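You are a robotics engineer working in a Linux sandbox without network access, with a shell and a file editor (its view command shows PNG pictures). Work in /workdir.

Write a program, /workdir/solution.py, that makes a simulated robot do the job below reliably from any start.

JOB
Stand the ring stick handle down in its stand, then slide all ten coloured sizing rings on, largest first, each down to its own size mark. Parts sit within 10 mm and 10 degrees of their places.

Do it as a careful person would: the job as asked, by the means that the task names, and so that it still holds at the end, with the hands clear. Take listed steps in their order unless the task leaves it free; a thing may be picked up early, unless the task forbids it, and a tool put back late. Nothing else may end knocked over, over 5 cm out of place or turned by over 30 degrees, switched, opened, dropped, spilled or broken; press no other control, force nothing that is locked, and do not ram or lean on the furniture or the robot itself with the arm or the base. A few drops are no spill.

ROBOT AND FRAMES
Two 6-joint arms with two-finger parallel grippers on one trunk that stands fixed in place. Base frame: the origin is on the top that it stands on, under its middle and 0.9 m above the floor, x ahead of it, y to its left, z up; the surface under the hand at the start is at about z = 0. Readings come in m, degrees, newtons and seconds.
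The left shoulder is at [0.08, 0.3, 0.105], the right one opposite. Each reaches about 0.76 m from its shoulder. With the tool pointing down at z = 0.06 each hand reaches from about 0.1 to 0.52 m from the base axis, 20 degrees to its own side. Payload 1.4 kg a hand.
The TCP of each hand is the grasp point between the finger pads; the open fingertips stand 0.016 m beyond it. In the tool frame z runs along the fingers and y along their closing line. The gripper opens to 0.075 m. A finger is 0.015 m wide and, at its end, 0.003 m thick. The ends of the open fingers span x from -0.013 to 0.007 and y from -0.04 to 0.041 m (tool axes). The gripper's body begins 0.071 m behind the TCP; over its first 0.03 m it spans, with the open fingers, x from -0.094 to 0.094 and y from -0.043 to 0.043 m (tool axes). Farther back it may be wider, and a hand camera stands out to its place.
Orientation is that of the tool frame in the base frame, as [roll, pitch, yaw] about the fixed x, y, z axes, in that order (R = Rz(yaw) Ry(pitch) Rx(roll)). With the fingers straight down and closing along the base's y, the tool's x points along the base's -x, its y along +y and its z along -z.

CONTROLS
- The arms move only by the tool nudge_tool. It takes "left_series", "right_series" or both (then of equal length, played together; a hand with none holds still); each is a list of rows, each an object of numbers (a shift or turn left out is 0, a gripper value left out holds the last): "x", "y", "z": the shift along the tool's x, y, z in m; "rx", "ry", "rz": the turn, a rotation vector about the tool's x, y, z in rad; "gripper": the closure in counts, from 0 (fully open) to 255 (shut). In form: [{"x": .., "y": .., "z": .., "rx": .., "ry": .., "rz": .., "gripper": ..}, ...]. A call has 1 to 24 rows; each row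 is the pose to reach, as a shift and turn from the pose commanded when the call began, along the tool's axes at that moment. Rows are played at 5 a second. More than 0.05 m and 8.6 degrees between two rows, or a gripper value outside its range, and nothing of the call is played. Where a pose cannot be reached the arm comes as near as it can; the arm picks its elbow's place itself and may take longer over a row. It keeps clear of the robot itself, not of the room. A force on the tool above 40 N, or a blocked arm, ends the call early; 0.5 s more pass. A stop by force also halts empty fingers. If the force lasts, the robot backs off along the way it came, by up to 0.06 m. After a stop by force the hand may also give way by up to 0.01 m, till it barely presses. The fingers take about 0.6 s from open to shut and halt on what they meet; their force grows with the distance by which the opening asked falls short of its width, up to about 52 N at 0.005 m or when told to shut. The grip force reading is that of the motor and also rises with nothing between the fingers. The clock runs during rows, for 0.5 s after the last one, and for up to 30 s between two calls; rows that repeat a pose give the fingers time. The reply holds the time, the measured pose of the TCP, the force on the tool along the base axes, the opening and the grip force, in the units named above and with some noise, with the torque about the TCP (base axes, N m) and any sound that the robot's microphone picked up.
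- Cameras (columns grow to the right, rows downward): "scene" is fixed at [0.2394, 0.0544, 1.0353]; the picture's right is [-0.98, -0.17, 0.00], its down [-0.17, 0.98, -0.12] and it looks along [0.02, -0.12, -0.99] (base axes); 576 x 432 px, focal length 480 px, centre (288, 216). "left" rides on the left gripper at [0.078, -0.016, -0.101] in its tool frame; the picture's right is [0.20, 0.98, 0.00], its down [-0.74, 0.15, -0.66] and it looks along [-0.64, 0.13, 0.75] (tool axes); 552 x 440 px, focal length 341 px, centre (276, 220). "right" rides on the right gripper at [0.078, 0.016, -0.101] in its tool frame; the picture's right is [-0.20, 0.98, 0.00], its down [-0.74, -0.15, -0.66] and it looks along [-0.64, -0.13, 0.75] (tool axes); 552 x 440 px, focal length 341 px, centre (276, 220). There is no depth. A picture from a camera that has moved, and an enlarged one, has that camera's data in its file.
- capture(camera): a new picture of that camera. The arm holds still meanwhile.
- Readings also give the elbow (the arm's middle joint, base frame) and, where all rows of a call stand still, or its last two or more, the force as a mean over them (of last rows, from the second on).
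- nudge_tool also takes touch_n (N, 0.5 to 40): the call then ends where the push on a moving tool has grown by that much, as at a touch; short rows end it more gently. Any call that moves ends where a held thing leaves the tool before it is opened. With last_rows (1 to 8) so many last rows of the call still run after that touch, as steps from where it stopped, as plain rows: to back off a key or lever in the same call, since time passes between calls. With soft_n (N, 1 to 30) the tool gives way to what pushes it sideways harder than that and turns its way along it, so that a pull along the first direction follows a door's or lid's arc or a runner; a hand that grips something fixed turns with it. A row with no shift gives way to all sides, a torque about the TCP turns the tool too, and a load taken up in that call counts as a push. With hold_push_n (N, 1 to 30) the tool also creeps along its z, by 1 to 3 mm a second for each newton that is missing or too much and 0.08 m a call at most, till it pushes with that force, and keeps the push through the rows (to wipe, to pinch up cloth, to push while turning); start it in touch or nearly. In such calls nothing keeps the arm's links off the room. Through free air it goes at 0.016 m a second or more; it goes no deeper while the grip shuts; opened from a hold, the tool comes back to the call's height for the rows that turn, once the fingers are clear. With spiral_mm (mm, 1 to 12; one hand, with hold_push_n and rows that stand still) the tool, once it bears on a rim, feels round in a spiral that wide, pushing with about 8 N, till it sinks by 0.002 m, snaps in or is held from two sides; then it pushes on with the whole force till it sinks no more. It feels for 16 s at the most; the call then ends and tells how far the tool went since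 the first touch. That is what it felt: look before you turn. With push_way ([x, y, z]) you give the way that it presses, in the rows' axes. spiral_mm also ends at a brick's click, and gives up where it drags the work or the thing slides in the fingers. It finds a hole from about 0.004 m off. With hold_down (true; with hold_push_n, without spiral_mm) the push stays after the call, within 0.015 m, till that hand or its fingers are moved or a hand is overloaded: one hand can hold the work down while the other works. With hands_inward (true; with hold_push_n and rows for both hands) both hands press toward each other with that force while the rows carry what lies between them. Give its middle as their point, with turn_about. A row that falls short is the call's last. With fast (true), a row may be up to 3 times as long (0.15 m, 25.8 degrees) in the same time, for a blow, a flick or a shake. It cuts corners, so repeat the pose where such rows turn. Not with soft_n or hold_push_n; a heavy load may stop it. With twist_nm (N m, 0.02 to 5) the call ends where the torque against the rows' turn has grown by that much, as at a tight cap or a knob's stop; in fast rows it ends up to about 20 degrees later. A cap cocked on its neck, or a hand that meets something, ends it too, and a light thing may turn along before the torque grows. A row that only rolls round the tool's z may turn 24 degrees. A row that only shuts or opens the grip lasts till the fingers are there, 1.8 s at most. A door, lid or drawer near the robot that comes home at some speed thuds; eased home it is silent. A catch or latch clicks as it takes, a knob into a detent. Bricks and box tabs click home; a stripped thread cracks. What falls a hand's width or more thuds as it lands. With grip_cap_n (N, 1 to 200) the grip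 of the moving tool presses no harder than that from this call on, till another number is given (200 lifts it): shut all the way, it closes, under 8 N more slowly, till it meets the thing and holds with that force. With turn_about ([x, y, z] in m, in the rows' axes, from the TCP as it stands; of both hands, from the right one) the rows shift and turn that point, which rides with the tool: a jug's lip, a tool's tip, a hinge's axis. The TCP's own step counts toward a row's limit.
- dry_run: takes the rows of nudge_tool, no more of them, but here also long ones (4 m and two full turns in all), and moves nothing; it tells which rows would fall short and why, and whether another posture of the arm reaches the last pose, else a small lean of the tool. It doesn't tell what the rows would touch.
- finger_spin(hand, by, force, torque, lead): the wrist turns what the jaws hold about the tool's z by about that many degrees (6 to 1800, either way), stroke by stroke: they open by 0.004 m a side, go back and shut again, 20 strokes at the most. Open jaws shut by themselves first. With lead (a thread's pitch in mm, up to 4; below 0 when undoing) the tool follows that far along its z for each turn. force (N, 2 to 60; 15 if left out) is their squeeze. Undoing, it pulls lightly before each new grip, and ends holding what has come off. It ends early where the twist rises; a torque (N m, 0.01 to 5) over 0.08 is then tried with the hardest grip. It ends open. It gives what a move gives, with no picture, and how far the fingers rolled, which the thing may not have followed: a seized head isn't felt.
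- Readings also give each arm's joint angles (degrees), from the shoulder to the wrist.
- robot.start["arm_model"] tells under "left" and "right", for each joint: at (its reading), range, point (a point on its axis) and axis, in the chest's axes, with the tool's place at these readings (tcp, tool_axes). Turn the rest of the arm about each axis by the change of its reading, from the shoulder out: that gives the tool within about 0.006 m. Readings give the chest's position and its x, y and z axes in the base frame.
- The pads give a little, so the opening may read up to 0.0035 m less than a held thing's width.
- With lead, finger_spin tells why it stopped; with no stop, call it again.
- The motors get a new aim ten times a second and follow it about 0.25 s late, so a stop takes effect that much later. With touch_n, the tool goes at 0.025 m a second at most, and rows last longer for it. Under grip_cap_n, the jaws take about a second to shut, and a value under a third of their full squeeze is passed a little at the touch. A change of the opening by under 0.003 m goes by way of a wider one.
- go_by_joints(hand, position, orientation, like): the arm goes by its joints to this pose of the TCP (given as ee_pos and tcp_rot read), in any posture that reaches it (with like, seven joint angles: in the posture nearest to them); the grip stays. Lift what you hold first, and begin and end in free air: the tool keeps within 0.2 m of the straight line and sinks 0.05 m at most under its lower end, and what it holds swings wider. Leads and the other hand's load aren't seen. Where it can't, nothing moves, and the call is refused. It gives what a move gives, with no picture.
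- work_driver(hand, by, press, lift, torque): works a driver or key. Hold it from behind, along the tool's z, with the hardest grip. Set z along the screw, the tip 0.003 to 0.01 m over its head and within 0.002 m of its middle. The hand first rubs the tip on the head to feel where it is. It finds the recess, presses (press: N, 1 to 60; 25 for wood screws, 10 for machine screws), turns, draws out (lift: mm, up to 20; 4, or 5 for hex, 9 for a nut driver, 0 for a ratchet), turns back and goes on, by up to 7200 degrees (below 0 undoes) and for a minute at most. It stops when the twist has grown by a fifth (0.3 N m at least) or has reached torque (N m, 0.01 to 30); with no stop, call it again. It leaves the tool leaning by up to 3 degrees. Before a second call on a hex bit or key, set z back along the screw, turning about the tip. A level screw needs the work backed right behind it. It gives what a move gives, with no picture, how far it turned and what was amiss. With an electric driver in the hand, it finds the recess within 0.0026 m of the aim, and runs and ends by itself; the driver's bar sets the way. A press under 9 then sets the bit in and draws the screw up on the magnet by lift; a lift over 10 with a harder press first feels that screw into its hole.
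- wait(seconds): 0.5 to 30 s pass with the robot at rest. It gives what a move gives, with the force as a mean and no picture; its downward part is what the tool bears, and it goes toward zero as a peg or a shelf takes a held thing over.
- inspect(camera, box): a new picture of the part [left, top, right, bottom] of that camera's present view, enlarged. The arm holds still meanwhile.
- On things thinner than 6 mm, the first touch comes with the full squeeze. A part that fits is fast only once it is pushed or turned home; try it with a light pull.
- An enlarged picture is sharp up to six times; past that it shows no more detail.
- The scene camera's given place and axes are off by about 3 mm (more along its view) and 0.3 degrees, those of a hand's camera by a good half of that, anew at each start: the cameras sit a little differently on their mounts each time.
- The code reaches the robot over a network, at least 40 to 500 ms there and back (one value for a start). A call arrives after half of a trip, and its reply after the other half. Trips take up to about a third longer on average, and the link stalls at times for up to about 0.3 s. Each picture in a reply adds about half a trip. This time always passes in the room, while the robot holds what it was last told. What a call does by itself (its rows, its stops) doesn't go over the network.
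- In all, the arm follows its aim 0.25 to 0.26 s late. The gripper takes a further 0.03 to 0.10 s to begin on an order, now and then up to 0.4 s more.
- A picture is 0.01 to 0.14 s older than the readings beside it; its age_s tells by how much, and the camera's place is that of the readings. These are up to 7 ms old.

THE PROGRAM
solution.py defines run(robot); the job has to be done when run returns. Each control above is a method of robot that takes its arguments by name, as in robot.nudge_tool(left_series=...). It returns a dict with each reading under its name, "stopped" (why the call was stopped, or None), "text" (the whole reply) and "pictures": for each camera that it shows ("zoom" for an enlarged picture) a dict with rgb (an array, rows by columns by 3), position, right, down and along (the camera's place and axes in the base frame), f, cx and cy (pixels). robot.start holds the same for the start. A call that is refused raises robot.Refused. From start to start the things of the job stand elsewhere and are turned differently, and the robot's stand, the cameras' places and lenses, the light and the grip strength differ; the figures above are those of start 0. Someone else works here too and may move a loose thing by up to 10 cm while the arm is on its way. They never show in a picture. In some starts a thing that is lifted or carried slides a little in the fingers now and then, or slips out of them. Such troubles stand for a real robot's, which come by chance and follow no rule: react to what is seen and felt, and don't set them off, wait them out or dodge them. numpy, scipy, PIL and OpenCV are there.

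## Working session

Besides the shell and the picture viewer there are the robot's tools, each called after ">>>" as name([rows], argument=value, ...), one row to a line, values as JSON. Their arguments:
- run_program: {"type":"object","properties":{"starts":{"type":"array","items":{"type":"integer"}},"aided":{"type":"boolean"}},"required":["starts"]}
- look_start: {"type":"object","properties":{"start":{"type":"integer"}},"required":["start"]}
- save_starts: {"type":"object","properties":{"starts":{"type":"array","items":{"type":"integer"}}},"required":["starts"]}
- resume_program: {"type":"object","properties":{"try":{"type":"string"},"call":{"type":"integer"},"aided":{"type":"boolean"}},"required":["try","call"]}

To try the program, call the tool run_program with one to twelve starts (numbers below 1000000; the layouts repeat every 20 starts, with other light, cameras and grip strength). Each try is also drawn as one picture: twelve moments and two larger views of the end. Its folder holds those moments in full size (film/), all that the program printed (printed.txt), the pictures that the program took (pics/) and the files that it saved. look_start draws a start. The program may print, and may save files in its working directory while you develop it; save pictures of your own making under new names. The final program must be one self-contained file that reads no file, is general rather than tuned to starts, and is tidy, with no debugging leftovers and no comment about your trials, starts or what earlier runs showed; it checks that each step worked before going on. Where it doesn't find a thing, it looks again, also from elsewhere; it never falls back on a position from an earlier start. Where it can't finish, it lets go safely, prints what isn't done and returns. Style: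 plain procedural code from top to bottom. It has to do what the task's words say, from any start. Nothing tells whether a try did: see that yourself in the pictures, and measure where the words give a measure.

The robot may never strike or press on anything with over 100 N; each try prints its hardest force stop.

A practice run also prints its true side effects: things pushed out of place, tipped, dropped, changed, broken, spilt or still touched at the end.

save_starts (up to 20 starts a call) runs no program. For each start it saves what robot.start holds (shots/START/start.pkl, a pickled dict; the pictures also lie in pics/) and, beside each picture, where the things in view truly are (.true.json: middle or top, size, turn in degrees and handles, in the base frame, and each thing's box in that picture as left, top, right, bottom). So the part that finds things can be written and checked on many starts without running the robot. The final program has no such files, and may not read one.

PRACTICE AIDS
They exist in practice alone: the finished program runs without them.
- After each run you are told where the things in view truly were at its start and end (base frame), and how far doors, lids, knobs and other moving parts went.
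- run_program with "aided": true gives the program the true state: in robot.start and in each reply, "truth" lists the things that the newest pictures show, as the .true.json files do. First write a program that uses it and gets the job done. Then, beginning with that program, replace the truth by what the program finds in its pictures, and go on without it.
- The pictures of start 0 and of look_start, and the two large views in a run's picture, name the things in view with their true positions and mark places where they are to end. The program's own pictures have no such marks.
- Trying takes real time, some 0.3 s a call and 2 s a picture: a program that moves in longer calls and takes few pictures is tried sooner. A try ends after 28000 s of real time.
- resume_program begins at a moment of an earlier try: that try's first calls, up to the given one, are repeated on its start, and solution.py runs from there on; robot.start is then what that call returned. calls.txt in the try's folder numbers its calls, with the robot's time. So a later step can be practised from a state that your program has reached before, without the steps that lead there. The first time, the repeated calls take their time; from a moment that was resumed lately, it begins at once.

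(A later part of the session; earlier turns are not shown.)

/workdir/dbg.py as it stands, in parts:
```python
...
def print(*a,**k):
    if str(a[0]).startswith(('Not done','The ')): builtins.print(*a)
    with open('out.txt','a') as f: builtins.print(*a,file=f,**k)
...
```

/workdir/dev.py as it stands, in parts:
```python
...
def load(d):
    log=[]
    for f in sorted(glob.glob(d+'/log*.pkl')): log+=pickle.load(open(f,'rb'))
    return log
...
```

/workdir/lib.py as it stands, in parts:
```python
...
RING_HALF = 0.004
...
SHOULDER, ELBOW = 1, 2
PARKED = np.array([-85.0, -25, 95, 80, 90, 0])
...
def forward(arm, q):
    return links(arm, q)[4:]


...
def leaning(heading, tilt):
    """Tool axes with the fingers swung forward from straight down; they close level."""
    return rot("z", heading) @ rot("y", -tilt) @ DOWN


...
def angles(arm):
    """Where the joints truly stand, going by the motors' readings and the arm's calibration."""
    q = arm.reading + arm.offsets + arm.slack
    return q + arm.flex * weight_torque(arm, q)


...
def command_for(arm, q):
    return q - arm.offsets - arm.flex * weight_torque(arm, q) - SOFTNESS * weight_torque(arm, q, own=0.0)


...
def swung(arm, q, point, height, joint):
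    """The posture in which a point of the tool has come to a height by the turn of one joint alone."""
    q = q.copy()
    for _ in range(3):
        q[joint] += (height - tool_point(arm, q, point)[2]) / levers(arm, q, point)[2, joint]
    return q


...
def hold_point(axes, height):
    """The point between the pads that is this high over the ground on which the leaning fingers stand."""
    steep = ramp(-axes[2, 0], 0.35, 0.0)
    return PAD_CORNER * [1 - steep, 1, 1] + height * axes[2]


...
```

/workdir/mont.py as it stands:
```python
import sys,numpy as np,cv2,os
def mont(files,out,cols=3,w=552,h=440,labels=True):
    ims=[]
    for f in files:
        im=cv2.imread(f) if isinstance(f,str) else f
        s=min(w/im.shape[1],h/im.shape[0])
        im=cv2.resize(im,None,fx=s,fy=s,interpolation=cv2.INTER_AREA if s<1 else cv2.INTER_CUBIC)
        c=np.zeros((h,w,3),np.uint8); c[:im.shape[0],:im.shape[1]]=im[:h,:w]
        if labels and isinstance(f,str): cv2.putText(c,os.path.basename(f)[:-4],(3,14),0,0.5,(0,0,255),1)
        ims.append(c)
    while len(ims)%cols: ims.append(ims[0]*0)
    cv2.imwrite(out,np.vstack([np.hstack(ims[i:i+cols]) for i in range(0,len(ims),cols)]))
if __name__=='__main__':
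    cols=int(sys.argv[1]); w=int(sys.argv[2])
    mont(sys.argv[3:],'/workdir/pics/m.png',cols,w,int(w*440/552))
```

```bash
cd /workdir && cat src/p4_look.py src/p4b_bench.py
```

```text
# ---------------------------------------------------------------- looking

def zoom_box(pic, point, size):
    """The part of a camera's view that shows a thing of this size round a point."""
    whole = np.array(pic["rgb"].shape[1::-1], float)
    part = whole * np.clip(size * scale_at(pic, point) / whole[1], 1 / 6, 1)
    corner = np.clip(project(pic, point) - part / 2, 0, whole - part)
    return [int(round(edge)) for edge in (*corner, *(corner + part))]


def hand_view(job, arm, q):
    return dict(job.robot.start["pictures"][arm.hand], **camera_pose(arm, q))


def look(job, arm, point=None, size=None):
    """A picture of a hand's camera with its calibrated place, enlarged round a point if one is given."""
    if point is None:
        pic = job.robot.capture(camera=arm.hand)["pictures"][arm.hand]
    else:
        box = zoom_box(hand_view(job, arm, angles(arm)), point, size)
        pic = job.robot.inspect(camera=arm.hand, box=box)["pictures"]["zoom"]
    return dict(balanced(pic), **camera_pose(arm, angles(arm)))


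def from_above(job, point, size):
    """An enlarged picture of the scene camera round a point."""
    box = zoom_box(dict(job.robot.start["pictures"]["scene"], **scene_pose(job, job.scene_error)), point, size)
    return evened(dict(job.robot.inspect(camera="scene", box=box)["pictures"]["zoom"], **scene_pose(job, job.scene_error)))


def side_views(job, arm, point, other_eye):
    """Postures that show a point from near by, a little above and across another camera's view, the best first."""
    options = []
    for q in job.chance.uniform([-40, -50, 30, -30, 50, -20], [110, 40, 150, 82, 130, 20], (6000, 6)):
        pic = hand_view(job, arm, q)
        way = point - pic["position"]
        if in_view(pic, point, 55) and project(pic, point)[1] < 0.6 * pic["cy"] and joint_margin(q) > 8:
            options.append((max(np.linalg.norm(way), 0.25) + 0.7 * abs(unit(way)[2] + 0.2)
                            + 0.5 * (unit(way[:2]) @ unit((point - other_eye)[:2])) ** 2, q))
    return [q for _, q in sorted(options, key=itemgetter(0))]


def watch(job, worker, postures, point):
    """Bring the idle hand's camera to where it sees a point from the side, clear of the working arm's postures."""
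    arm, before = other_arm(job, worker), worker.reading
    centres, radii = arm_balls(worker, postures[0])
    beside = np.linalg.norm(centres - point, axis=1) > 0.06
    for need in (0.06, 0.05, 0.04):
        for q in side_views(job, arm, point, camera_pose(worker, postures[0])["position"]):
            room = []
            for worker.reading in postures:
                room.append(min(clearance(job, arm, q)))
            worker.reading = before
            in_sight = (gap_to_segment(centres, camera_pose(arm, q)["position"], point) - radii)[beside].min() > 0.005
            if min(room) > need and in_sight and travel(job, arm, q):
                return True
    return False


def scene_pose(job, error):
    """The scene camera's place after a shift and a turn of the one that it is said to have."""
    given = job.robot.start["pictures"]["scene"]
    pose = {name: turn(np.radians(error[3:])) @ given[name] for name in ("right", "down", "along")}
    return dict(pose, position=given["position"] + error[:3])


def overview(job):
    """The whole bench from above, put together from enlarged pictures with their exposures evened out."""
    whole = job.robot.capture(camera="scene")["pictures"]["scene"]
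    height, width = whole["rgb"].shape[:2]
    rows = []
    for top in range(0, height, height // 4):
        rows.append([])
        for left in range(0, width, width // 4):
            box = [left, top, left + width // 4, top + height // 4]
            tile = job.robot.inspect(camera="scene", box=box)["pictures"]["zoom"]["rgb"].astype(np.float32)
            small = cv2.resize(tile, None, fx=0.25, fy=0.25, interpolation=cv2.INTER_AREA)
            rows[-1].append(tile * np.median((whole["rgb"][top:box[3], left:box[2]] + 1.0) / (small + 1)))
    return evened(dict(scene_pose(job, job.scene_error), rgb=np.vstack([np.hstack(row) for row in rows]),
                       f=4 * whole["f"], cx=4 * whole["cx"], cy=4 * whole["cy"]))


# ---------------------------------------------------------------- calibration

# How far each unknown may be off. An arm: six joint zeros, the give of five gears, the place and the tilt
# of its foot and the aim of its camera. The scene camera: its place and its aim.
ARM_DOUBT = np.array([0.7, 1, 1.5, 3, 2, 3, 0.04, 0.08, 0.15, 0.5, 0.7, 0.03, 0.03, 0.03, 0.5, 1, 0.2, 0.2, 0.2])
SCENE_DOUBT = np.array([0.003, 0.003, 0.006, 0.3, 0.3, 0.3])


def adjusted(arm, error):
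    """A copy of the arm with these errors allowed for; its camera swings about the pads that it sees."""
    zeros, flex, shift, tilt, aim = np.split(error, [6, 11, 14, 16])
    arm, aim = copy(arm), turn(np.radians(aim))
    arm.offsets, arm.flex = arm.offsets + zeros, arm.flex + [0, *flex]
    arm.root, arm.base = arm.root + shift, turn(np.radians([*tilt, 0])) @ arm.base
    arm.lens, arm.mount = aim @ arm.lens, PAD_CORNER + aim @ (arm.mount - PAD_CORNER)
    return arm


def drift_at_home(arm):
    """How far the tool lies from where it is read in the middle of its range, where the readings are best."""
    true = forward(arm, HOME + arm.offsets + arm.flex * weight_torque(arm, HOME))[0]
    return true - forward(make_arm(arm.hand, arm.side), HOME)[0]


def pad_corner_ray(pics, corner):
    """The sight line to the end of a finger pad, from pictures of it before different backgrounds."""
    red = cv2.GaussianBlur(np.max([pic["rgb"][..., 0] for pic in pics], 0), (0, 0), 1)
    labels = cv2.connectedComponents(np.uint8(red < np.percentile(red, [3, 60]).mean()))[1]
    on_finger = labels[-1][labels[-1] > 0]
    pixels = np.argwhere(labels == np.bincount(on_finger, minlength=1).argmax())[:, ::-1]
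    inward = unit(project(pics[0], PAD_CORNER) - project(pics[0], corner))
    onward = np.sign(corner[1]) * np.array([-inward[1], inward[0]])
    return ray(pics[0], pixels[np.argsort(pixels @ (inward + 0.8 * onward))[-5:]].mean(0))


def find_mount(job, arm):
    """Find where the camera sits on the hand: where its sight lines to both open pads meet."""
    corners = [PAD_CORNER + [0, side * OPENING / 2, 0] for side in (-1, 1)]
    on_tool = dict(zip(("right", "down", "along"), arm.lens.T), position=arm.mount)
    boxes = [zoom_box(dict(job.robot.start["pictures"][arm.hand], **on_tool), corner, 0.03) for corner in corners]
    pics = [], []
    for bearing in (-40, -20, 0, 20):
        travel(job, arm, np.array([bearing, -15, 95, 82, 90, 0.0]))
        for box, taken in zip(boxes, pics):
            pic = job.robot.inspect(camera=arm.hand, box=box)["pictures"]["zoom"]
            taken.append(dict(balanced(pic), **on_tool))
    mount = meeting(corners, map(pad_corner_ray, pics, corners))
    if np.linalg.norm(mount - arm.mount) < 0.012:
        arm.mount = mount


def landmarks(job, above):
    """The rings and the boards' labels as the scene camera shows them, for the hands' cameras to find."""
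    marks = [SimpleNamespace(name=name, point=point, patch=None) for name, point in job.rings.items()]
    for point in (label for board in job.boards for label in board.labels):
        patch = top_view(above, box_around(point - 0.00025, 0.02), BOARD_TOP, 0.0005)[0][:80, :80]
        marks.append(SimpleNamespace(name=None, point=point, patch=cv2.resize(patch, (40, 40), interpolation=cv2.INTER_AREA)))
    return marks


def well_seen(pic, points):
    distance = np.linalg.norm(points - pic["position"], axis=-1)
    return in_view(pic, points, 10) & (distance < 0.65) & (pic["position"][2] > 0.42 * distance)


def telling_postures(job, arm, marks, count):
    """Postures from which the landmarks tell the most about the arm's errors."""
    points = np.reshape([mark.point for mark in marks], (-1, 3))
    nudged = [adjusted(arm, error) for error in np.diag(ARM_DOUBT / 100)]
    options = []
    for q in job.chance.uniform([-35, -30, 30, 10, 50, -80], [80, 50, 120, 82, 130, 80], (4000, 6)):
        pic = hand_view(job, arm, q)
        seen = points[well_seen(pic, points) & (project(pic, points)[:, 1] < 0.95 * pic["cy"])]
        if len(options) < 150 and len(seen) >= 4 and min(clearance(job, arm, q)) > 0.08:
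            pixels = [project(hand_view(job, a, q + a.offsets + a.flex * weight_torque(arm, q)), seen).ravel()
                      for a in [arm, *nudged]]
            slopes = 100 * (np.array(pixels[1:]) - pixels[0])
            options.append((q, slopes @ slopes.T))
    known, chosen = np.eye(len(ARM_DOUBT)), []
    while options and len(chosen) < count:
        q, told = options.pop(np.argmax([np.linalg.slogdet(known + told)[1] for _, told in options]))
        known, chosen = known + told, chosen + [q]
    return sorted(chosen, key=lambda q: q[5])


def sightings(pic, marks, reach):
    """Indices of the landmarks found within so many pixels of their expected places, and their pixels."""
    found = []
    for index, mark in enumerate(marks):
        if not well_seen(pic, mark.point):
            continue
        if mark.name is None:
            span = 1.2 * reach / pic["f"] * np.linalg.norm(mark.point - pic["position"])
            pixel, score = match_label(pic, mark.patch, mark.point, round(span, 3))
            sure = score > 0.75
        else:
            pixel, score = match_ring(pic, mark.name, mark.point, reach)
            sure = score > 0.3 and (mark.name in HUES or reach < 10)
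        if sure:
            found.append((index, *pixel))
    found = np.reshape(found, (-1, 3))
    return found[:, 0].astype(int), found[:, 1:]


def fit_errors(job, above, marks, views):
    """The errors of both arms and of the scene camera that make all pictures agree."""
    doubt = np.concatenate([ARM_DOUBT, ARM_DOUBT, SCENE_DOUBT])
    points = np.array([mark.point for mark in marks])
    from_above = project(above, points)

    def unpack(unknowns):
        left, right, scene = np.split(unknowns * doubt, [len(ARM_DOUBT), 2 * len(ARM_DOUBT)])
        pic = dict(above, **scene_pose(job, job.scene_error + scene))
        rays = ray(pic, from_above)
        places = pic["position"] + rays * (points[:, 2:] - pic["position"][2]) / rays[:, 2:]
        arms = [adjusted(view.arm, left if view.arm.hand == "left" else right) for view in views]
        pics = [dict(view.pic, **camera_pose(arm, angles(arm))) for view, arm in zip(views, arms)]
        return (left, right, scene), places, pics

    def misfit(unknowns, found, scatter):
        errors, places, pics = unpack(unknowns)
        drifts = [drift_at_home(adjusted(arm, error)) / 0.004 for arm, error in zip(job.arms, errors)]
        off = np.concatenate([(project(pic, places[which]) - pixels).ravel()
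                              for pic, (which, pixels) in zip(pics, found)])
        return np.concatenate([off / scatter / (1 + (off / scatter) ** 2) ** 0.25, unknowns, *drifts])

    unknowns = np.zeros(len(doubt))
    for reach, scatter in ((50, 4), (20, 1), (8, 0.5)):
        _, places, pics = unpack(unknowns)
        for mark, place in zip(marks, places):
            mark.point = place
        found = [sightings(pic, marks, reach) for pic in pics]
        unknowns = least_squares(misfit, unknowns, args=(found, scatter), max_nfev=12).x
    errors, places, pics = unpack(unknowns)
    if len(sys.argv)>1 and 'runs' in sys.argv[1]: [print(v.arm.hand[0],v.arm.reading.round(),' '.join('%s(%.1f,%.1f)'%((marks[i].name or 'L')[:2],*(p-project(pic,places[i]))) for i,p in zip(w,px))) for v,pic,(w,px) in zip(views,pics,found)]  # DEBUG
    agreeing = [(np.linalg.norm(project(pic, places[which]) - pixels, axis=1) < 1.5).sum()
                for pic, (which, pixels) in zip(pics, found)]
    return errors, np.array(agreeing)


def calibrate(job, above):
    """Find the errors of both arms from what their cameras see of the bench; returns whether it all agrees."""
    marks, views = landmarks(job, above), []
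    for _ in range(3):
        for arm in job.arms:
            find_mount(job, arm)
            for q in telling_postures(job, arm, marks, 14):
                if travel(job, arm, q):
                    views.append(SimpleNamespace(arm=copy(arm), pic=look(job, arm)))
            park(job)
        if not views:
            break
        errors, agreeing = fit_errors(job, above, [copy(mark) for mark in marks], views)
        print('cal',agreeing,*errors,sep='\n')  # DEBUG
        if all(agreeing @ [view.arm.hand == arm.hand for view in views] >= 20 for arm in job.arms):
            for arm, error in zip(job.arms, errors):
                vars(arm).update(vars(adjusted(arm, error)))
            job.scene_error = job.scene_error + errors[2]
            return True
    return False


# ---------------------------------------------------------------- what lies where

def survey(job, above, close_ups=()):
    """Note where everything lies, going by the picture that shows it best; returns each thing's score."""
    job.boards, job.rings, scores = find_boards(above), {}, dict.fromkeys([*job.loose, "stand", "stick"], FOUND)
    for pic in (above, *close_ups):
        for name, (top, score) in find_rings(pic, BENCH, job.loose).items():
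            if score > scores[name]:
                job.rings[name], scores[name] = resting_place(pic, job.boards, top), score
        if job.tip is None:
            stand, score = find_stand(pic, BENCH)
            if score > scores["stand"]:
                job.stand, scores["stand"] = stand, score
            *stick, score = find_lying_stick(pic, BENCH)
            if score > scores["stick"]:
                job.stick, scores["stick"] = stick, score
    known = [(ring, ring + UP, 0.02) for ring in job.rings.values()]
    if job.stand is not None:
        known.append((job.stand, job.stand - UP, 0.07))
    if job.tip is not None:
        known.append((job.stand * [1, 1, 0], at_height(above, job.tip, 0), 0.03))
    elif scores["stick"] > FOUND:
        known.append((job.stick[0], job.stick[0] + STICK_LENGTH * job.stick[1], 0.028))
    job.clutter = cKDTree(find_clutter(above, job.boards, known))
    print('survey',job.robot.n,len(job.boards),{k:round(float(v),2) for k,v in scores.items()})  # DEBUG
    return scores


def look_round(job):
    """Steep views of the bench from both hands, for what the scene camera doesn't show."""
    pics = []
    for arm in job.arms:
        for bends, way in (([-38, 112, 85], 1), ([8, 68, 85], -1)):
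            for bearing in range(-90, 91, 30)[::way]:
                q = np.array([bearing, *bends, 90, 0.0])
                if min(clearance(job, arm, q)) > 0.03 and travel(job, arm, q):
                    pic = job.robot.capture(camera=arm.hand)["pictures"][arm.hand]
                    pics.append(evened(dict(pic, rgb=pic["rgb"][:int(pic["cy"])], **camera_pose(arm, angles(arm)))))
                    keep(job,'round',pics[-1])  # DEBUG
        park(job)
    return pics


def search(job, *names):
    """Look over the bench for these things: from above and, where that leaves a doubt, from the hands."""
    park(job)
    above = overview(job)
    keep(job,'above',above)  # DEBUG
    scores = survey(job, above)
    if min(scores[name] for name in names) < SURE:
        scores = survey(job, above, look_round(job))
    return min(scores[name] for name in names) > FOUND


def locate_ring(job, name):
    """Check that a ring lies where it was last seen, or else search for it."""
    if name in job.rings:
        pic = from_above(job, job.rings[name], 0.22)
        top, score = find_rings(pic, box_around(job.rings[name], 0.04), [name])[name]
        print('ring',name,round(score,2),(resting_place(pic,job.boards,top)-job.rings[name])*1e3)  # DEBUG
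        if score > SURE and np.linalg.norm(top - job.rings[name]) < 0.012:
            job.rings[name] = resting_place(pic, job.boards, top)
            return True
    return search(job, name)


def locate_tip(job):
    """Check from above that the stick stands upright in its stand, and note where its tip is."""
    for anew in (False, True):
        stand = find_stand(overview(job), BENCH)[0] if anew else job.stand
        expected = tip_over(stand)
        pic = from_above(job, expected, 0.08)
        tip, score = find_tip(pic, expected, 0.03)
        keep(job,'tipscene',pic,fit=tip);print('tip',round(score,2),(tip-expected)*1e3)  # DEBUG
        if score > SURE:
            job.tip, job.stand = tip, stand + tip - expected
            return True
    return False


def room_at(job, points):
    """How far points of the bench are from the nearest thing on it; zero where the scene camera doesn't see them."""
    room = [job.clutter.query(points)[0], beyond_boards(job.boards, points) + 0.01,
            np.linalg.norm(points - job.stand, axis=1) - 0.08]
    room += [np.linalg.norm(points - ring, axis=1) for ring in job.rings.values()]
    return np.min(room, 0) * in_view(job.robot.start["pictures"]["scene"], points, 25)


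def free_spots(job, near, height):
    """Points at a height over bare places of the bench, the nearest first."""
    spots = np.mgrid[0.2:0.52:0.03, -0.6:0.61:0.03, height:1].reshape(3, -1).T
    spots = spots[room_at(job, spots) > 0.045]
    return spots[np.argsort(np.linalg.norm(spots - near, axis=1))]
```

```bash
cd /workdir && cat src/p5_stick.py; tail -30 runs/033_start79/out.txt; ls runs/033_start79; tail -12 runs/033_start79/calls.txt | cut -c1-300
```

```text
# ---------------------------------------------------------------- the stick

ENTRY_LEAN = 0.1


def stick_grasps(job, tip, axis):
    """Ways to take the lying stick at its balance point, with the camera over its tip or over its handle."""
    grasps = []
    for arm in job.arms:
        for about, tilt in ((0, 15), (0, 25), (0, 32), (0, 38), (180, 0), (180, 15)):
            axes = leaning(np.degrees(np.arctan2(axis[1], axis[0])) + about, tilt)
            point = tip + STICK_BALANCE * axis
            hold = hold_point(axes, point[2])
            q = inverse(arm, point - axes @ hold, axes)
            if joint_margin(q) > 3 and clearance(job, arm, q)[0] > 0:
                grasps.append(SimpleNamespace(arm=arm, q=q, hold=hold, way=axis @ axes, tilt=tilt, hole=job.stand))
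    return grasps


def handle_end(grasp):
    return grasp.hold + (STICK_LENGTH - STICK_BALANCE) * grasp.way


def upright_posture(job, grasp, axes, height):
    """The posture, with the tool turned about so, that has the handle's end this high over the stand's hole.

    The handle fits closely, so it enters leaning, with one edge first, and comes upright as it sinks.
    The loaded wrist bends a little, so its camera sees the hole aside; the stick is turned to make up for that.
    """
    lean = ENTRY_LEAN * ramp(height, -0.022, -0.005) * unit((job.stand - grasp.arm.root) * [1, 1, 0])
    axes = onto(axes @ grasp.way, unit(grasp.hole - job.stand - 0.16 * (UP + lean))) @ axes
    return inverse(grasp.arm, grasp.hole + height * UP - axes @ handle_end(grasp), axes)


def plan_stick(job, tip, axis):
    """The grasp and the tool's axes over the stand that leave the joints the most room.

    The axes are None where the grasp only serves to move the stick to a better place.
    """
    plans = [(-np.inf, None, None)]
    for grasp in stick_grasps(job, tip, axis):
        plans.append((joint_margin(grasp.q) - 200, grasp, None))
        for heading in range(0, 360, 5):
            axes = rot("z", heading) @ onto(grasp.way, -UP)
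            postures = [upright_posture(job, grasp, axes, height) for height in (0.035, -0.055)]
            room = min(map(joint_margin, [grasp.q, *postures]))
            if (room > 2 and clearance(job, grasp.arm, postures[1])[0] > 0.005
                    and in_view(hand_view(job, grasp.arm, postures[0]), job.stand, 20)):
                plans.append((room - 0.7 * max(grasp.tilt - 32, 0), grasp, axes))
    return max(plans, key=itemgetter(0))[1:]


def holds_stick(arm):
    return 0.012 < arm.width < 0.028


def take_stick(job, grasp):
    """Go over the stick, check that it is still there, take it and lift it."""
    arm, (tip, axis) = grasp.arm, job.stick
    point, end = tip + STICK_BALANCE * axis, tip + STICK_LENGTH * axis
    if not travel(job, arm, swung(arm, grasp.q, grasp.hold, 0.05, SHOULDER)):
        return False
    pic = look(job, arm, end - 0.04 * axis, 0.09)
    seen, _, score = fit_outline(pic, partial(handle_lines, side=arm.side), end, [axis], 0.008, 0.01)
    shift = halfway_in_depth(pic, seen, end) - end
    keep(job,'collar',pic,stick=(tip,axis));print('   collar',job.robot.n,round(score,2),shift*1e3)  # DEBUG
    if score < 0.55:
        return False
    line_up(job, arm, grasp.hold, point + shift, SHOULDER, 0.002)
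    touch_down(job, arm, grasp.hold, point[2] + min(shift[2], 0))
    set_fingers(job, arm, 0)
    if not holds_stick(arm):
        set_fingers(job, arm, STICK_OPENING)
    else:
        grasp.way = axis @ forward(arm, angles(arm))[1]
        arm.weight = STICK_WEIGHT
        arm.load = np.array([[*(grasp.hold + (from_tip - STICK_BALANCE) * grasp.way), 0.014]
                             for from_tip in np.linspace(0.01, 0.278, 13)])
    swing(job, arm, grasp.hold, 0.1, SHOULDER, 0.4)
    return holds_stick(arm)


def gap_from_the_side(job, arm, gap, sight, way, reach):
    """Better the gap from the hole to the handle's end, which is unsure along a sight line, with the idle hand's camera."""
    pic = look(job, other_arm(job, arm), job.stand + gap / 2, 0.08)
    hole, _, hole_score = fit_outline(pic, neck_lines, job.stand, [UP], 0.012, 0.01)
    hole = halfway_in_depth(pic, hole, job.stand)
    end, _, end_score = fit_outline(pic, handle_side_lines, hole + gap, [way], reach, 0.01)
    met = meeting([gap, end - hole], [sight, end - pic["position"]])
    keep(job,'neck',pic,end=hole+gap,way=way,fit=(end,way,hole));print('   neck',np.round([hole_score,end_score],2),(gap*1e3).round(1),(met*1e3).round(1),(np.linalg.norm(np.cross(met - gap, unit(sight)))*1e3).round(2),TRUTH.get('ring stick',{}).get('foot_top_z'))  # DEBUG
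    agrees = np.linalg.norm(np.cross(met - gap, unit(sight))) < 0.0008
    return met if agrees and min(hole_score, end_score) > 0.42 else gap


def sight_handle(job, grasp, reach):
    """Look for where the held stick lies in the hand and where the stand's hole is; returns whether both are seen."""
    arm = grasp.arm
    tcp, axes = forward(arm, angles(arm))
    expected, way = tcp + axes @ handle_end(grasp), axes @ grasp.way
    pic = look(job, arm, expected, 0.09)
    leans = [axes @ rot("y", pitch) @ grasp.way for pitch in np.linspace(-500, 500, 7) * reach]
    fits = [fit_outline(pic, partial(handle_lines, side=arm.side), expected + slid * way, leans, reach, 0.02)
            for slid in np.linspace(-1, 2, 4) * reach]
    e0,w0=expected,way  # DEBUG
    end, way, end_score = max(fits, key=itemgetter(2))
    bright = dict(pic, rgb=3 * pic["rgb"])
    hole, _, hole_score = fit_outline(bright, partial(mouth_lines, side=arm.side), grasp.hole, [UP], reach, 0.01)
    keep(job,'handle',pic,end=e0,way=w0,hole=grasp.hole,fit=(end,way,hole));print('   handle',job.robot.n,np.round([end_score,hole_score],2),((end-e0)*1e3).round(1),angle_between(way,w0).round(1),((at_height(pic,hole,grasp.hole[2])-job.stand)*1e3).round(1),TRUTH.get('ring stick',{}).get('foot_top_z'),end[2].round(3))  # DEBUG
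    if end_score < 0.45:
        return False
    end = at_height(pic, end, np.clip(expected[2], end[2] - 0.005, end[2] + 0.005))
    if hole_score > 0.42:
        grasp.hole = at_height(pic, hole, STAND_TOP)
    if hole_score > 0.42 and grasp.watched:
        end = grasp.hole + gap_from_the_side(job, arm, end - grasp.hole, end - pic["position"], way, 0.6 * reach)
    grasp.way = way @ axes
    grasp.hold = (end - tcp) @ axes - (STICK_LENGTH - STICK_BALANCE) * grasp.way
    return hole_score > 0.42


def aim_handle(job, grasp, axes):
    """Bring the handle's end close over the hole, its low edge well inside; returns whether both are seen."""
    arm = grasp.arm
    follow(job, arm, [upright_posture(job, grasp, axes, 0.026)], 0.3)
    grasp.watched = watch(job, arm, [arm.reading, swung(arm, arm.reading, handle_end(grasp), 0.01, SHOULDER)], job.stand)
    if not (holds_stick(arm) and sight_handle(job, grasp, 0.012)):
        return False
    follow(job, arm, [upright_posture(job, grasp, axes, 0.012)], 0.3)
    for tolerance in (0.001, 0.0006, 0.0006, 0.0007, 0.0008):
        if not (holds_stick(arm) and sight_handle(job, grasp, 0.004)):
            return False
        target = grasp.hole + 0.0011 * unit(forward(arm, angles(arm))[1] @ grasp.way * [1, 1, 0])
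        lined_up = line_up(job, arm, handle_end(grasp), target, SHOULDER, tolerance)
        if height_of(arm, handle_end(grasp)) > STAND_TOP + 0.009:
            swing(job, arm, handle_end(grasp), STAND_TOP + 0.005, SHOULDER, 0.1, free=False)
        elif lined_up:
            break
    return True


def sink_handle(job, grasp):
    """Lower the stick step by step for as long as it follows; returns how far below the rim its end got."""
    arm, end = grasp.arm, handle_end(grasp)
    swing(job, arm, end, grasp.hole[2] - 0.01, SHOULDER, 0.08, free=False)
    axes = forward(arm, angles(arm))[1]
    for depth in (0.017, 0.026, 0.04, HOLE_DEPTH + 0.01):
        follow(job, arm, [upright_posture(job, grasp, axes, -depth)], 0.1, free=False)
        print('   sink',depth,(tool_point(arm, angles(arm), end)-grasp.hole)*1e3)  # DEBUG
        if height_of(arm, end) > grasp.hole[2] - 0.6 * depth + 0.001:
            break
    return grasp.hole[2] - height_of(arm, end)


def lower_into_stand(job, grasp, axes):
    """Set the handle into the hole; where it meets the rim instead, note its length from that and aim again."""
    if not travel(job, grasp.arm, upright_posture(job, grasp, axes, 0.035), 0.6):
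        return False
    anchor(job, grasp.arm, grasp.arm.command)
    for _ in range(8):
        if not holds_stick(grasp.arm):
            break
        if aim_handle(job, grasp, axes):
            depth = sink_handle(job, grasp)
            if depth > 0.7 * HOLE_DEPTH:
                return True
            if depth < 0.006:
                grasp.hold = grasp.hold - depth * grasp.way
            follow(job, grasp.arm, [upright_posture(job, grasp, axes, height) for height in (0.01, 0.035)], 0.2, free=False)
    return False


def lay_stick_down(job, grasp):
    """Lay the held stick on a bare stretch of the bench, if possible one from which a hand can stand it up."""
    arm, (tip, axis) = grasp.arm, job.stick
    point, taken = tip + STICK_BALANCE * axis, forward(arm, grasp.q)[1]
    taken = onto(taken @ grasp.way, axis) @ taken
    turns = [rot("z", degrees) for degrees in sorted(range(-165, 181, 15), key=abs)]
    for spot, about in [*product(free_spots(job, point, point[2]), turns), (point, turns[0])]:
        axes, ends = about @ taken, spot + np.outer([-STICK_BALANCE, STICK_LENGTH - STICK_BALANCE], about @ axis)
        q = inverse(arm, spot - axes @ grasp.hold, axes)
        suits = (joint_margin(q) > 8 and room_at(job, np.linspace(*ends, 20)).min() > 0.04
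                 and plan_stick(job, ends[0], about @ axis)[1] is not None)
        if (suits or spot is point) and q is not None and travel(job, arm, swung(arm, q, grasp.hold, 0.07, SHOULDER), 0.6):
            print('   lay stick',spot,about@axis)  # DEBUG
            touch_down(job, arm, grasp.hold, spot[2])
            let_go(job, arm, STICK_OPENING)
            swing(job, arm, grasp.hold, 0.06, SHOULDER, 0.4)
            return


def stand_stick(job):
    """Get the stick into its stand, handle down."""
    for _ in range(6):
        if not search(job, "stand", "stick"):
            break
        for arm in job.arms:
            set_fingers(job, arm, STICK_OPENING)
        grasp, axes = plan_stick(job, *job.stick)
        if grasp is None:
            break
        print('== stick',job.robot.n,grasp.arm.hand,grasp.tilt,grasp.q.round(),axes is not None)  # DEBUG
        if take_stick(job, grasp) and axes is not None and lower_into_stand(job, grasp, axes):
            let_go(job, grasp.arm, 0.055)
            back_away(job, grasp.arm, 0.07)
        elif holds_stick(grasp.arm):
            lay_stick_down(job, grasp)
        else:
            let_go(job, grasp.arm, STICK_OPENING)
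        job.tip = tip_over(job.stand)
        if holds_stick(grasp.arm) or not park(job):
            break
        if locate_tip(job):
            return True
        job.tip = None
    return False


      line_up [4.  1.1]
   anchor [ 0.01 -0.    0.    0.   -0.   -0.1 ] [ 0.05 -0.19 -0.13 -0.01 -0.07 -0.16]
   handle 142 [0.76 0.84] [ 0.9  0.3 -0.5] 0.5 [-5.6 -3.9  0. ] [0.091, 0.382] 0.089
   neck [0.93 0.88] [ 7.7  2.6 29.3] [ 7.3  2.3 31.9] 0.05 [0.091, 0.383]
   handle 145 [0.75 0.76] [ 0.5  0.2 -2.9] 0.0 [-5.4 -3.   0. ] [0.076, 0.368] 0.074
   neck [0.93 0.85] [ 4.1 -0.9 17.1] [ 4.1 -0.9 16.9] 0.03 [0.076, 0.368]
         tap [ 0.   -0.    0.    0.36 -0.18 -0.  ] [ 0.    0.    0.    1.93 -1.63  0.  ] [ 0.08  0.    0.03  0.32 -0.01  0.01]
      line_up [4.1 1.6 0.2]
   handle 150 [0.77 0.75] [0.1 0.1 0.8] 0.2 [-5.2 -2.4  0. ] [0.065, 0.356] 0.067
   neck [0.79 0.79] [-0.4 -0.5  6.1] [-0.5 -0.5  6.3] 0.05 [0.065, 0.356]
      line_up [0.1]
   sink 0.017 [  0.646  -0.465 -15.686]
   sink 0.026 [  0.925  -0.498 -26.218]
   sink 0.04 [  1.004  -0.884 -38.916]
   sink 0.058 [  3.648   1.232 -48.678]
   anchor [-0.    0.05  0.01 -0.02  0.   -0.  ] [ 0.06 -0.01 -0.08  0.05 -0.13 -0.07]
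   anchor [ 0.   -0.01  0.    0.02 -0.    0.  ] [ 0.06 -0.11 -0.12 -0.03 -0.05  0.06]
tip 0.94 [ 1.828 -0.305  0.   ]
tip 0.95 [-0.039  0.01   0.   ]
ring blue 0.82 [0.051 0.082 0.   ]
== blue 167 left 45 30 [ 81. -41. 153.  61. 134. 103.] 45
   hover 0 0.72 [-0.8  1.3 -1.3] 0.0 paint 0.85
      line_up [1.1]
   touch [ -1.7  22.  -26.6]
   width -0.0258
Not done: the hands are not clear of the work.
tip 0.94 [ 0.019 -0.007  0.   ]
Not done: these rings are not at their marks: blue, orange, green, pink, black, red, white, purple, yellow, teal
cpu 29.719698087
END [-111, -131, -144, -158, -172, -185, -199, -212, -226, -239]
calls.txt
film
film.png
fr.pk
job165.pk
k000_above.png
k001_collar.png
k002_handle.png
k003_neck.png
k004_handle.png
k005_neck.png
k006_handle.png
k007_neck.png
k008_tipscene.png
k009_tipscene.png
k010_hover.png
k011_tipscene.png
log.pkl
out.txt
pics
printed.txt
solution.py
171 306.6 s nudge_tool
172 307.8 s nudge_tool
173 311.6 s nudge_tool
174 313.5 s nudge_tool
175 315.5 s nudge_tool
176 316.7 s nudge_tool
177 318.2 s nudge_tool
178 323.0 s nudge_tool
179 325.5 s nudge_tool
180 328.1 s nudge_tool
181 330.5 s nudge_tool
182 330.7 s inspect
```

View /workdir/runs/033_start79/film.png

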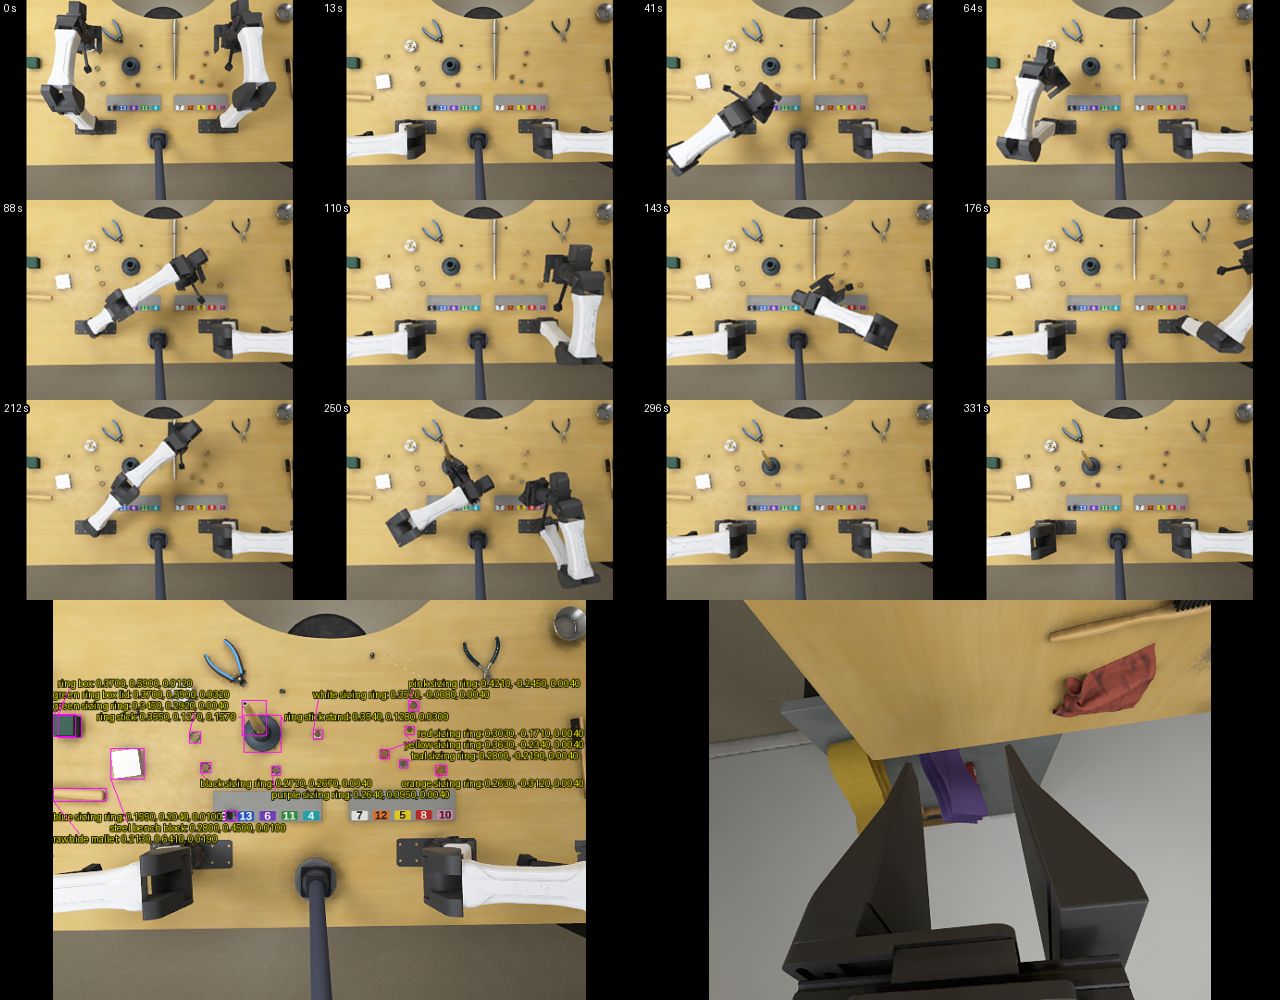

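```bash
cd /workdir && cat mkres.py b2.py; grep -n "" runs/033_start63/out.txt | sed -n '/== teal/,$p' | cut -c1-200; cat off.py
```

```text
# python3 mkres.py RUNDIR CALL body.py : solution.py that restores the job as logged at that call
import sys,pickle,glob,re,base64,zlib
d,n,body=sys.argv[1],int(sys.argv[2]),open(sys.argv[3]).read()
E=[e for e in pickle.load(open(d+'/log.pkl','rb')) if e['n']<=n][-4:]
js=sorted((int(re.findall(r'job(\d+)',f)[0]),f) for f in glob.glob(d+'/job*.pk'));j=pickle.load(open(([f for k,f in js if k<=n] or [js[0][1]])[-1],'rb'))
blob=base64.b64encode(zlib.compress(pickle.dumps((j,E)))).decode()
open('solution.py','w').write(open('lib.py').read()+open('dbg.py').read()+f'''
import base64,zlib
def real_run(robot):
    j,E=pickle.loads(zlib.decompress(base64.b64decode({blob!r})));e=E[-1]
    robot.n={n};robot.start=dict(robot.start,pictures=j['robot']['pictures']);job=SimpleNamespace(**dict(j,robot=robot,arms=e['arms'],stand=e['stand'],tip=e['tip']))
    if 'left_width' in robot.start: take_readings(job,robot.start)
    body(job,E)
'''+body)
def body(job,E):
    g=[e for e in E if 'grip' in e][-1]['grip'];g.arm=arm=job.arms[g.arm.hand=='right']
    def st(t):
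        look(job,other_arm(job,arm));print('ST',t,g.name,round((tru(g.name)[2]-TIP_HEIGHT+mark_depth(g.name))*1e3,1),rel(g.name),tru('ring stick'))
    st('start')
    for name in ('teal','yellow','green','orange'):
        g.name=name;mark=mark_depth(name);st('before')
        travel(job,arm,sliding_posture(job,g,mark-.006,.05))
        for force in (3,8,20):
            follow(job, arm, [sliding_posture(job, g, mark - .005, back) for back in (0.04, 0.02, 0)], 0.3)
            slide_ring(job, g, mark + 0.004, force);st(force)
311:== teal 608 left 45 11 [ 71. -36. 159.   6. 100.  11.] 45
312:== teal 611 right 45 12 [ 74.  -3. 138.  -5.  90.   0.] 45
313:The right arm goes on from its last command: it found no way there; nothing moved
314:   anchor [0. 0. 0. 0. 0. 0.] [-0.02 -0.04 -0.04 -0.08 -0.16  0.04]
315:== teal 615 left 40 13 [ 69. -31. 154.  11.  99.  11.] 41
316:== teal 617 left 45 14 [ 76. -33. 157.   8. 110.  23.] 45
317:The left arm goes on from its last command: it found no way there; nothing moved
318:   anchor [0. 0. 0. 0. 0. 0.] [ 0.36 -0.29  0.   -0.31 -0.37 -0.34]
319:== teal 620 left 45 14 [ 55. -33. 157.   8.  69. -22.] 45
320:The left arm goes on from its last command: it found no way there; nothing moved
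321:   anchor [0. 0. 0. 0. 0. 0.] [ 0.36 -0.29  0.   -0.31 -0.37 -0.34]
322:== teal 623 right 45 15 [ 70.  -3. 138.  -4.  81.  -9.] 45
323:   STOPPED 625 stopped in row 4 (right hand): the force on the tool passed its limit at 46 N (the readings are from after the stop) (hand on the other arm); the commanded pose is now the measured 
324:   anchor [-0.02  0.01 -0.06 -0.04  0.31  0.2 ] [-0.02 -0.04 -0.04 -0.08 -0.16  0.04]
325:== teal 626 left 40 16 [ 73. -30. 152.  14. 107.  22.] 41
326:   hover 0 0.74 [ 0.1 -1.9 -0.3] 1.0 paint 0.75
327:         tap [-0.    0.    0.   -0.13  0.58 -0.06] [ 0.    0.    0.   -1.51  2.5  -1.26] [ 0.11 -0.06  0.04 -0.   -0.01 -0.2 ]
328:         tap [-0.    0.    0.   -0.19  0.55 -0.06] [ 0.    0.    0.   -2.05  3.5  -1.05] [ 0.02 -0.04  0.04 -0.02  0.09 -0.3 ]
329:         tap [-0.    0.    0.   -0.23  0.4  -0.  ] [ 0.    0.    0.   -2.61  3.81  0.  ] [ 0.05 -0.06 -0.02  0.07  0.35 -0.02]
330:      line_up [3.2 1.9 1.8 1.4 0.9]
331:   touch [-1.  -0.5 -1.9]
332:   width -0.0009
333:   anchor [-0.08  0.01 -0.01 -0.02 -0.11  0.  ] [ 0.13 -0.22  0.07 -0.33 -0.3  -0.21]
334:   held 0.7 [0.7 0.2 1.7] 0.7 paint 0.78
335:   sight 643 [0.7  0.73 0.83 0.66] [ 2.4 -2.3 13. ] true [ 2. -2. 13.]/1 tip [ 0.7 -0.3 -1.4] discord -1.2
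336:         tap [ 0.    0.   -0.    0.46 -0.    0.  ] [0.   0.   0.   2.32 0.   0.  ] [-0.07  0.04 -0.03  0.23 -0.01  0.  ]
337:         tap [ 0.    0.   -0.    0.27 -0.15  0.  ] [ 0.    0.    0.    2.2  -1.42  0.  ] [-0.07 -0.   -0.04  0.17 -0.21  0.  ]
338:         tap [ 0.    0.   -0.    0.11 -0.1   0.  ] [ 0.    0.    0.    1.94 -1.19  0.  ] [ 0.13  0.02 -0.02  0.3  -0.27 -0.01]
339:         tap [-0.   -0.    0.   -0.17  0.14 -0.  ] [ 0.    0.    0.   -1.6   1.38  0.  ] [ 0.   -0.03  0.04 -0.16 -0.05 -0.09]
340:         tap [-0.    0.    0.   -0.05  0.16 -0.  ] [ 0.    0.    0.   -1.32  1.92  0.  ] [ 0.07  0.01 -0.02 -0.23  0.12 -0.  ]
341:         tap [-0.    0.   -0.    0.19  0.06 -0.  ] [0.   0.   0.   1.85 1.73 0.  ] [ 0.02  0.04 -0.01  0.47 -0.01  0.  ]
342:         tap [-0.    0.    0.   -0.23  0.09 -0.  ] [ 0.    0.    0.   -1.49  2.12  0.  ] [-0.03 -0.05  0.06 -0.11  0.01 -0.  ]
343:         tap [-0.    0.    0.   -0.18  0.08 -0.  ] [ 0.    0.    0.   -1.53  2.41  0.  ] [ 0.08 -0.03  0.03 -0.36  0.11 -0.  ]
344:         tap [-0.   -0.   -0.    0.14  0.08 -0.  ] [0.   0.   0.   1.29 2.36 0.  ] [-0.01 -0.01  0.1   0.01  0.2   0.1 ]
345:         tap [ 0.    0.   -0.    0.11 -0.08  0.  ] [ 0.    0.    0.    1.63 -0.89  0.  ] [-0.12  0.02  0.11 -0.   -0.19 -0.1 ]
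346:         tap [-0.    0.   -0.    0.14  0.06 -0.  ] [0.   0.   0.   2.07 2.13 0.  ] [ 0.03 -0.    0.02  0.12 -0.01  0.  ]
347:      line_up [1.7 1.1 0.5 0.8 0.6 0.7 0.9 0.7 0.6 0.5 0.6 0.3]
348:   held 0.7 [ 0.6 -0.2 -0.8] 1.4 paint 0.78
349:   sight 656 [0.7  0.71 0.83 0.67] [-0.2 -1.5 10.6] true [-1. -1. 10.]/1 tip [ 0.9  0.6 -1. ] discord -1.6
350:         tap [-0.   -0.    0.   -0.11  0.35 -0.  ] [ 0.    0.    0.   -1.1   3.18  0.  ] [ 0.    0.06 -0.09 -0.03  0.3   0.  ]
351:      line_up [1.4 0.3]
352:   held 0.69 [ 0.3 -0.1 -0.4] 0.0 paint 0.78
353:   sight 659 [0.69 0.68 0.83 0.66] [ 0.6 -1.3 10.8] true [ 0. -1. 11.]/1 tip [ 1.   0.7 -0.9] discord -1.6
354:      line_up [0.5]
355:   on [ -2.4   2.3 -10.4]
356:   low [ 1.1 -0.9 10.2] 58.7 0.0179
357:   seat 1.32 [6.1] [  0.   0. -54.]/2 2
358:   anchor [ 0.01  0.04 -0.05  0.01 -0.21 -0.2 ] [ 0.12 -0.13 -0.22 -0.3  -0.44 -0.21]
359:   anchor [-0.05 -0.04  0.03 -0.04 -0.06 -0.01] [-0.08  0.05 -0.   -0.09 -0.19  0.01]
360:tip 0.88 [0.044 0.037 0.   ]
361:cpu 88.159256329
362:END [3, 2, 5, 3, 2, 3, 5, 4, 6, 5]
from lib import *
import json,glob,pickle,time
np.set_printoptions(precision=3,suppress=True,linewidth=200)
def layout(i):
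    T={}
    for f in glob.glob(f'shots/{i}/pics/*.true.json')+glob.glob(f'shots/{i}/*.true.json'):
        d=json.load(open(f));d=d if isinstance(d,list) else d.get('things',d)
        for t in d: T[t['name']]=t
    return T
def C(t): return np.array(t.get('centre',t.get('middle')))
def fake(i):
    T=layout(i)
    job=SimpleNamespace(arms=[make_arm('left',1),make_arm('right',-1)],stand=None,tip=None,chance=np.random.default_rng(0),T=T)
    for a in job.arms: a.reading=PARKED.copy()
    job.stand=C(T['ring stick stand'])+.03*UP if 'ring stick stand' in T else None
    job.rings={n:C(T[n+' sizing ring']) for n in SIZES if n+' sizing ring' in T}
    return job
import mont
def entries(d,*tags):
    for e in pickle.load(open(d+'/log.pkl','rb')):
        if e['tag'] in tags:
            if e['pic']: e['pic']['rgb']=cv2.imread(d+'/'+e['pic']['file'])[...,::-1].astype(np.float32)/255
            e['dir']=d;yield e
def canvas(pic): return np.uint8(np.clip(pic['rgb'][...,::-1]*255,0,255)).copy()
def dots(im,px,c=(0,255,0),r=1):
    for p in np.reshape(px,(-1,2)): cv2.circle(im,tuple(np.int32(np.clip(p,-3000,3000)*16).tolist()),r*16,c,-1,cv2.LINE_AA,4)
def labelled(pat='runs/*'):
    for f in sorted(glob.glob(pat+'/lab.pk')):
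        for e in pickle.load(open(f,'rb')):
            for k in('own','side'): e[k]['rgb']=cv2.imread(e['d']+'/'+e[k]['file'])[...,::-1].astype(np.float32)/255
            yield SimpleNamespace(**e)
```

```bash
cd /workdir && cat > b3.py <<'E'
def rows_for(arm,qs):
    origin,frame=forward(arm,arm.command)
    rows=[[*(tcp-origin)@frame,*Rotation.from_matrix(frame.T@axes).as_rotvec()] for tcp,axes in (forward(arm,q) for q in qs)]
    return [dict(zip(("x", "y", "z", "rx", "ry", "rz"), map(float, row))) for row in rows]
def body(job,E):
    arm=job.arms[0]
    print(arm.reading,arm.command)
    g=hold_point(leaning(0,45),RING_HALF)
    q=swung(arm,angles(arm),g,0.006,SHOULDER)
    qs=[command_for(arm,x) for x in np.linspace(angles(arm),q,6)[1:]]
    r=job.robot.dry_run(left_series=rows_for(arm,qs));print({k:v for k,v in r.items() if k!='pictures'})
    qs2=np.linspace(arm.command,PARKED,24)[1:]
    r=job.robot.dry_run(left_series=rows_for(arm,qs2));print({k:v for k,v in r.items() if k!='pictures'})
    r=job.robot.nudge_tool(left_series=rows_for(arm,qs));print(r['text']);print(r.keys());print(qs[-1])
    r=job.robot.nudge_tool(left_series=[{}]*3);print(r['text'])
E
python3 mkres.py runs/033_start79 171 b3.py; python3 -c "
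from off import *
for e in pickle.load(open('runs/033_start79/log.pkl','rb')): print(e['tag'],e['n'])"; sed -n 160,175p runs/033_start79/calls.txt
```

```text
above 126
collar 131
handle 142
neck 143
handle 145
neck 146
handle 150
neck 151
tipscene 165
tipscene 166
hover 170
tipscene 182
160 285.9 s nudge_tool
161 290.5 s nudge_tool
162 291.3 s go_by_joints
163 296.4 s nudge_tool
164 297.2 s go_by_joints
165 297.3 s inspect
166 297.5 s inspect
167 297.7 s inspect
168 299.6 s nudge_tool
169 304.4 s nudge_tool
170 304.6 s inspect
171 306.6 s nudge_tool
172 307.8 s nudge_tool
173 311.6 s nudge_tool
174 313.5 s nudge_tool
175 315.5 s nudge_tool
```

```bash
cd /workdir && python3 mkres.py runs/033_start79 170 b3.py
```

```text
(no output)
```

>>> resume_program(try="033_start79", call=170)

```text
start 79: the program ran to its end; ended at 308 s after 4 calls; force stops 0; side effects: sizer is still touched; picture: runs/034_start79/film.png
truly, at the start (base frame, m): ring stick stand middle [0.354, 0.128, 0.03], turned 57.0 degrees; ring stick middle [0.437, -0.086, 0.01], turned 90.0 degrees; black sizing ring middle [0.272, 0.267, 0.004], turned 27.0 degrees; blue sizing ring middle [0.155, 0.204, 0.01], turned 68.0 degrees; purple sizing ring middle [0.264, 0.095, 0.004], turned 73.0 degrees; green sizing ring middle [0.345, 0.292, 0.004], turned 174.0 degrees; teal sizing ring middle [0.28, -0.219, 0.004], turned -76.0 degrees; white sizing ring middle [0.352, -0.008, 0.004], turned 12.0 degrees; orange sizing ring middle [0.263, -0.312, 0.004], turned -13.0 degrees; yellow sizing ring middle [0.363, -0.234, 0.004], turned -12.0 degrees; red sizing ring middle [0.303, -0.171, 0.004], turned -139.0 degrees; pink sizing ring middle [0.421, -0.245, 0.004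], turned 7.0 degrees; brass wire spool middle [0.452, 0.32, 0.011], turned -90.0 degrees; wire nippers handle middle [0.505, 0.226, 0.007], turned to 20.0 degrees (shut 20.0, open 0.0); wrapped bead ring middle [0.405, 0.437, 0.004], turned -90.0 degrees; wire tail middle [0.431, 0.428, 0.0], turned -90.0 degrees
truly, at the end (base frame, m): ring stick stand middle [0.354, 0.128, 0.03], turned 57.0 degrees; ring stick middle [0.355, 0.127, 0.157], turned -66.0 degrees; black sizing ring middle [0.272, 0.267, 0.004], turned 27.0 degrees; blue sizing ring middle [0.155, 0.204, 0.01], turned 67.0 degrees; purple sizing ring middle [0.264, 0.095, 0.004], turned 73.0 degrees; green sizing ring middle [0.345, 0.292, 0.004], turned 174.0 degrees; teal sizing ring middle [0.28, -0.219, 0.004], turned -76.0 degrees; white sizing ring middle [0.352, -0.008, 0.004], turned 12.0 degrees; orange sizing ring middle [0.263, -0.312, 0.004], turned -13.0 degrees; yellow sizing ring middle [0.363, -0.234, 0.004], turned -12.0 degrees; red sizing ring middle [0.303, -0.171, 0.004], turned -139.0 degrees; pink sizing ring middle [0.421, -0.245, 0.004], turned 7.0 degrees; ring size board middle [0.176, 0.115, 0.003], turned -90.0 degrees; steel bench block middle [0.28, 0.45, 0.01], turned -82.0 degrees; brass wire spool middle [0.452, 0.32, 0.011], turned -90.0 degrees; wrapped bead ring middle [0.405, 0.437, 0.004], turned -90.0 degrees
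truly, parts that move: wire nippers handle turns from 20 (shut) to 0 (open) degrees: 20 at the start, 20 to 20 on the way, 20 at the end; chain-nose pliers handle turns from 34 (shut) to 0 (open) degrees: 34 at the start, 34 to 34 on the way, 34 at the end; green ring box lid turns from 0 (shut) to 95 (open) degrees: -0 at the start, -0 to -0 on the way, -0 at the end
```

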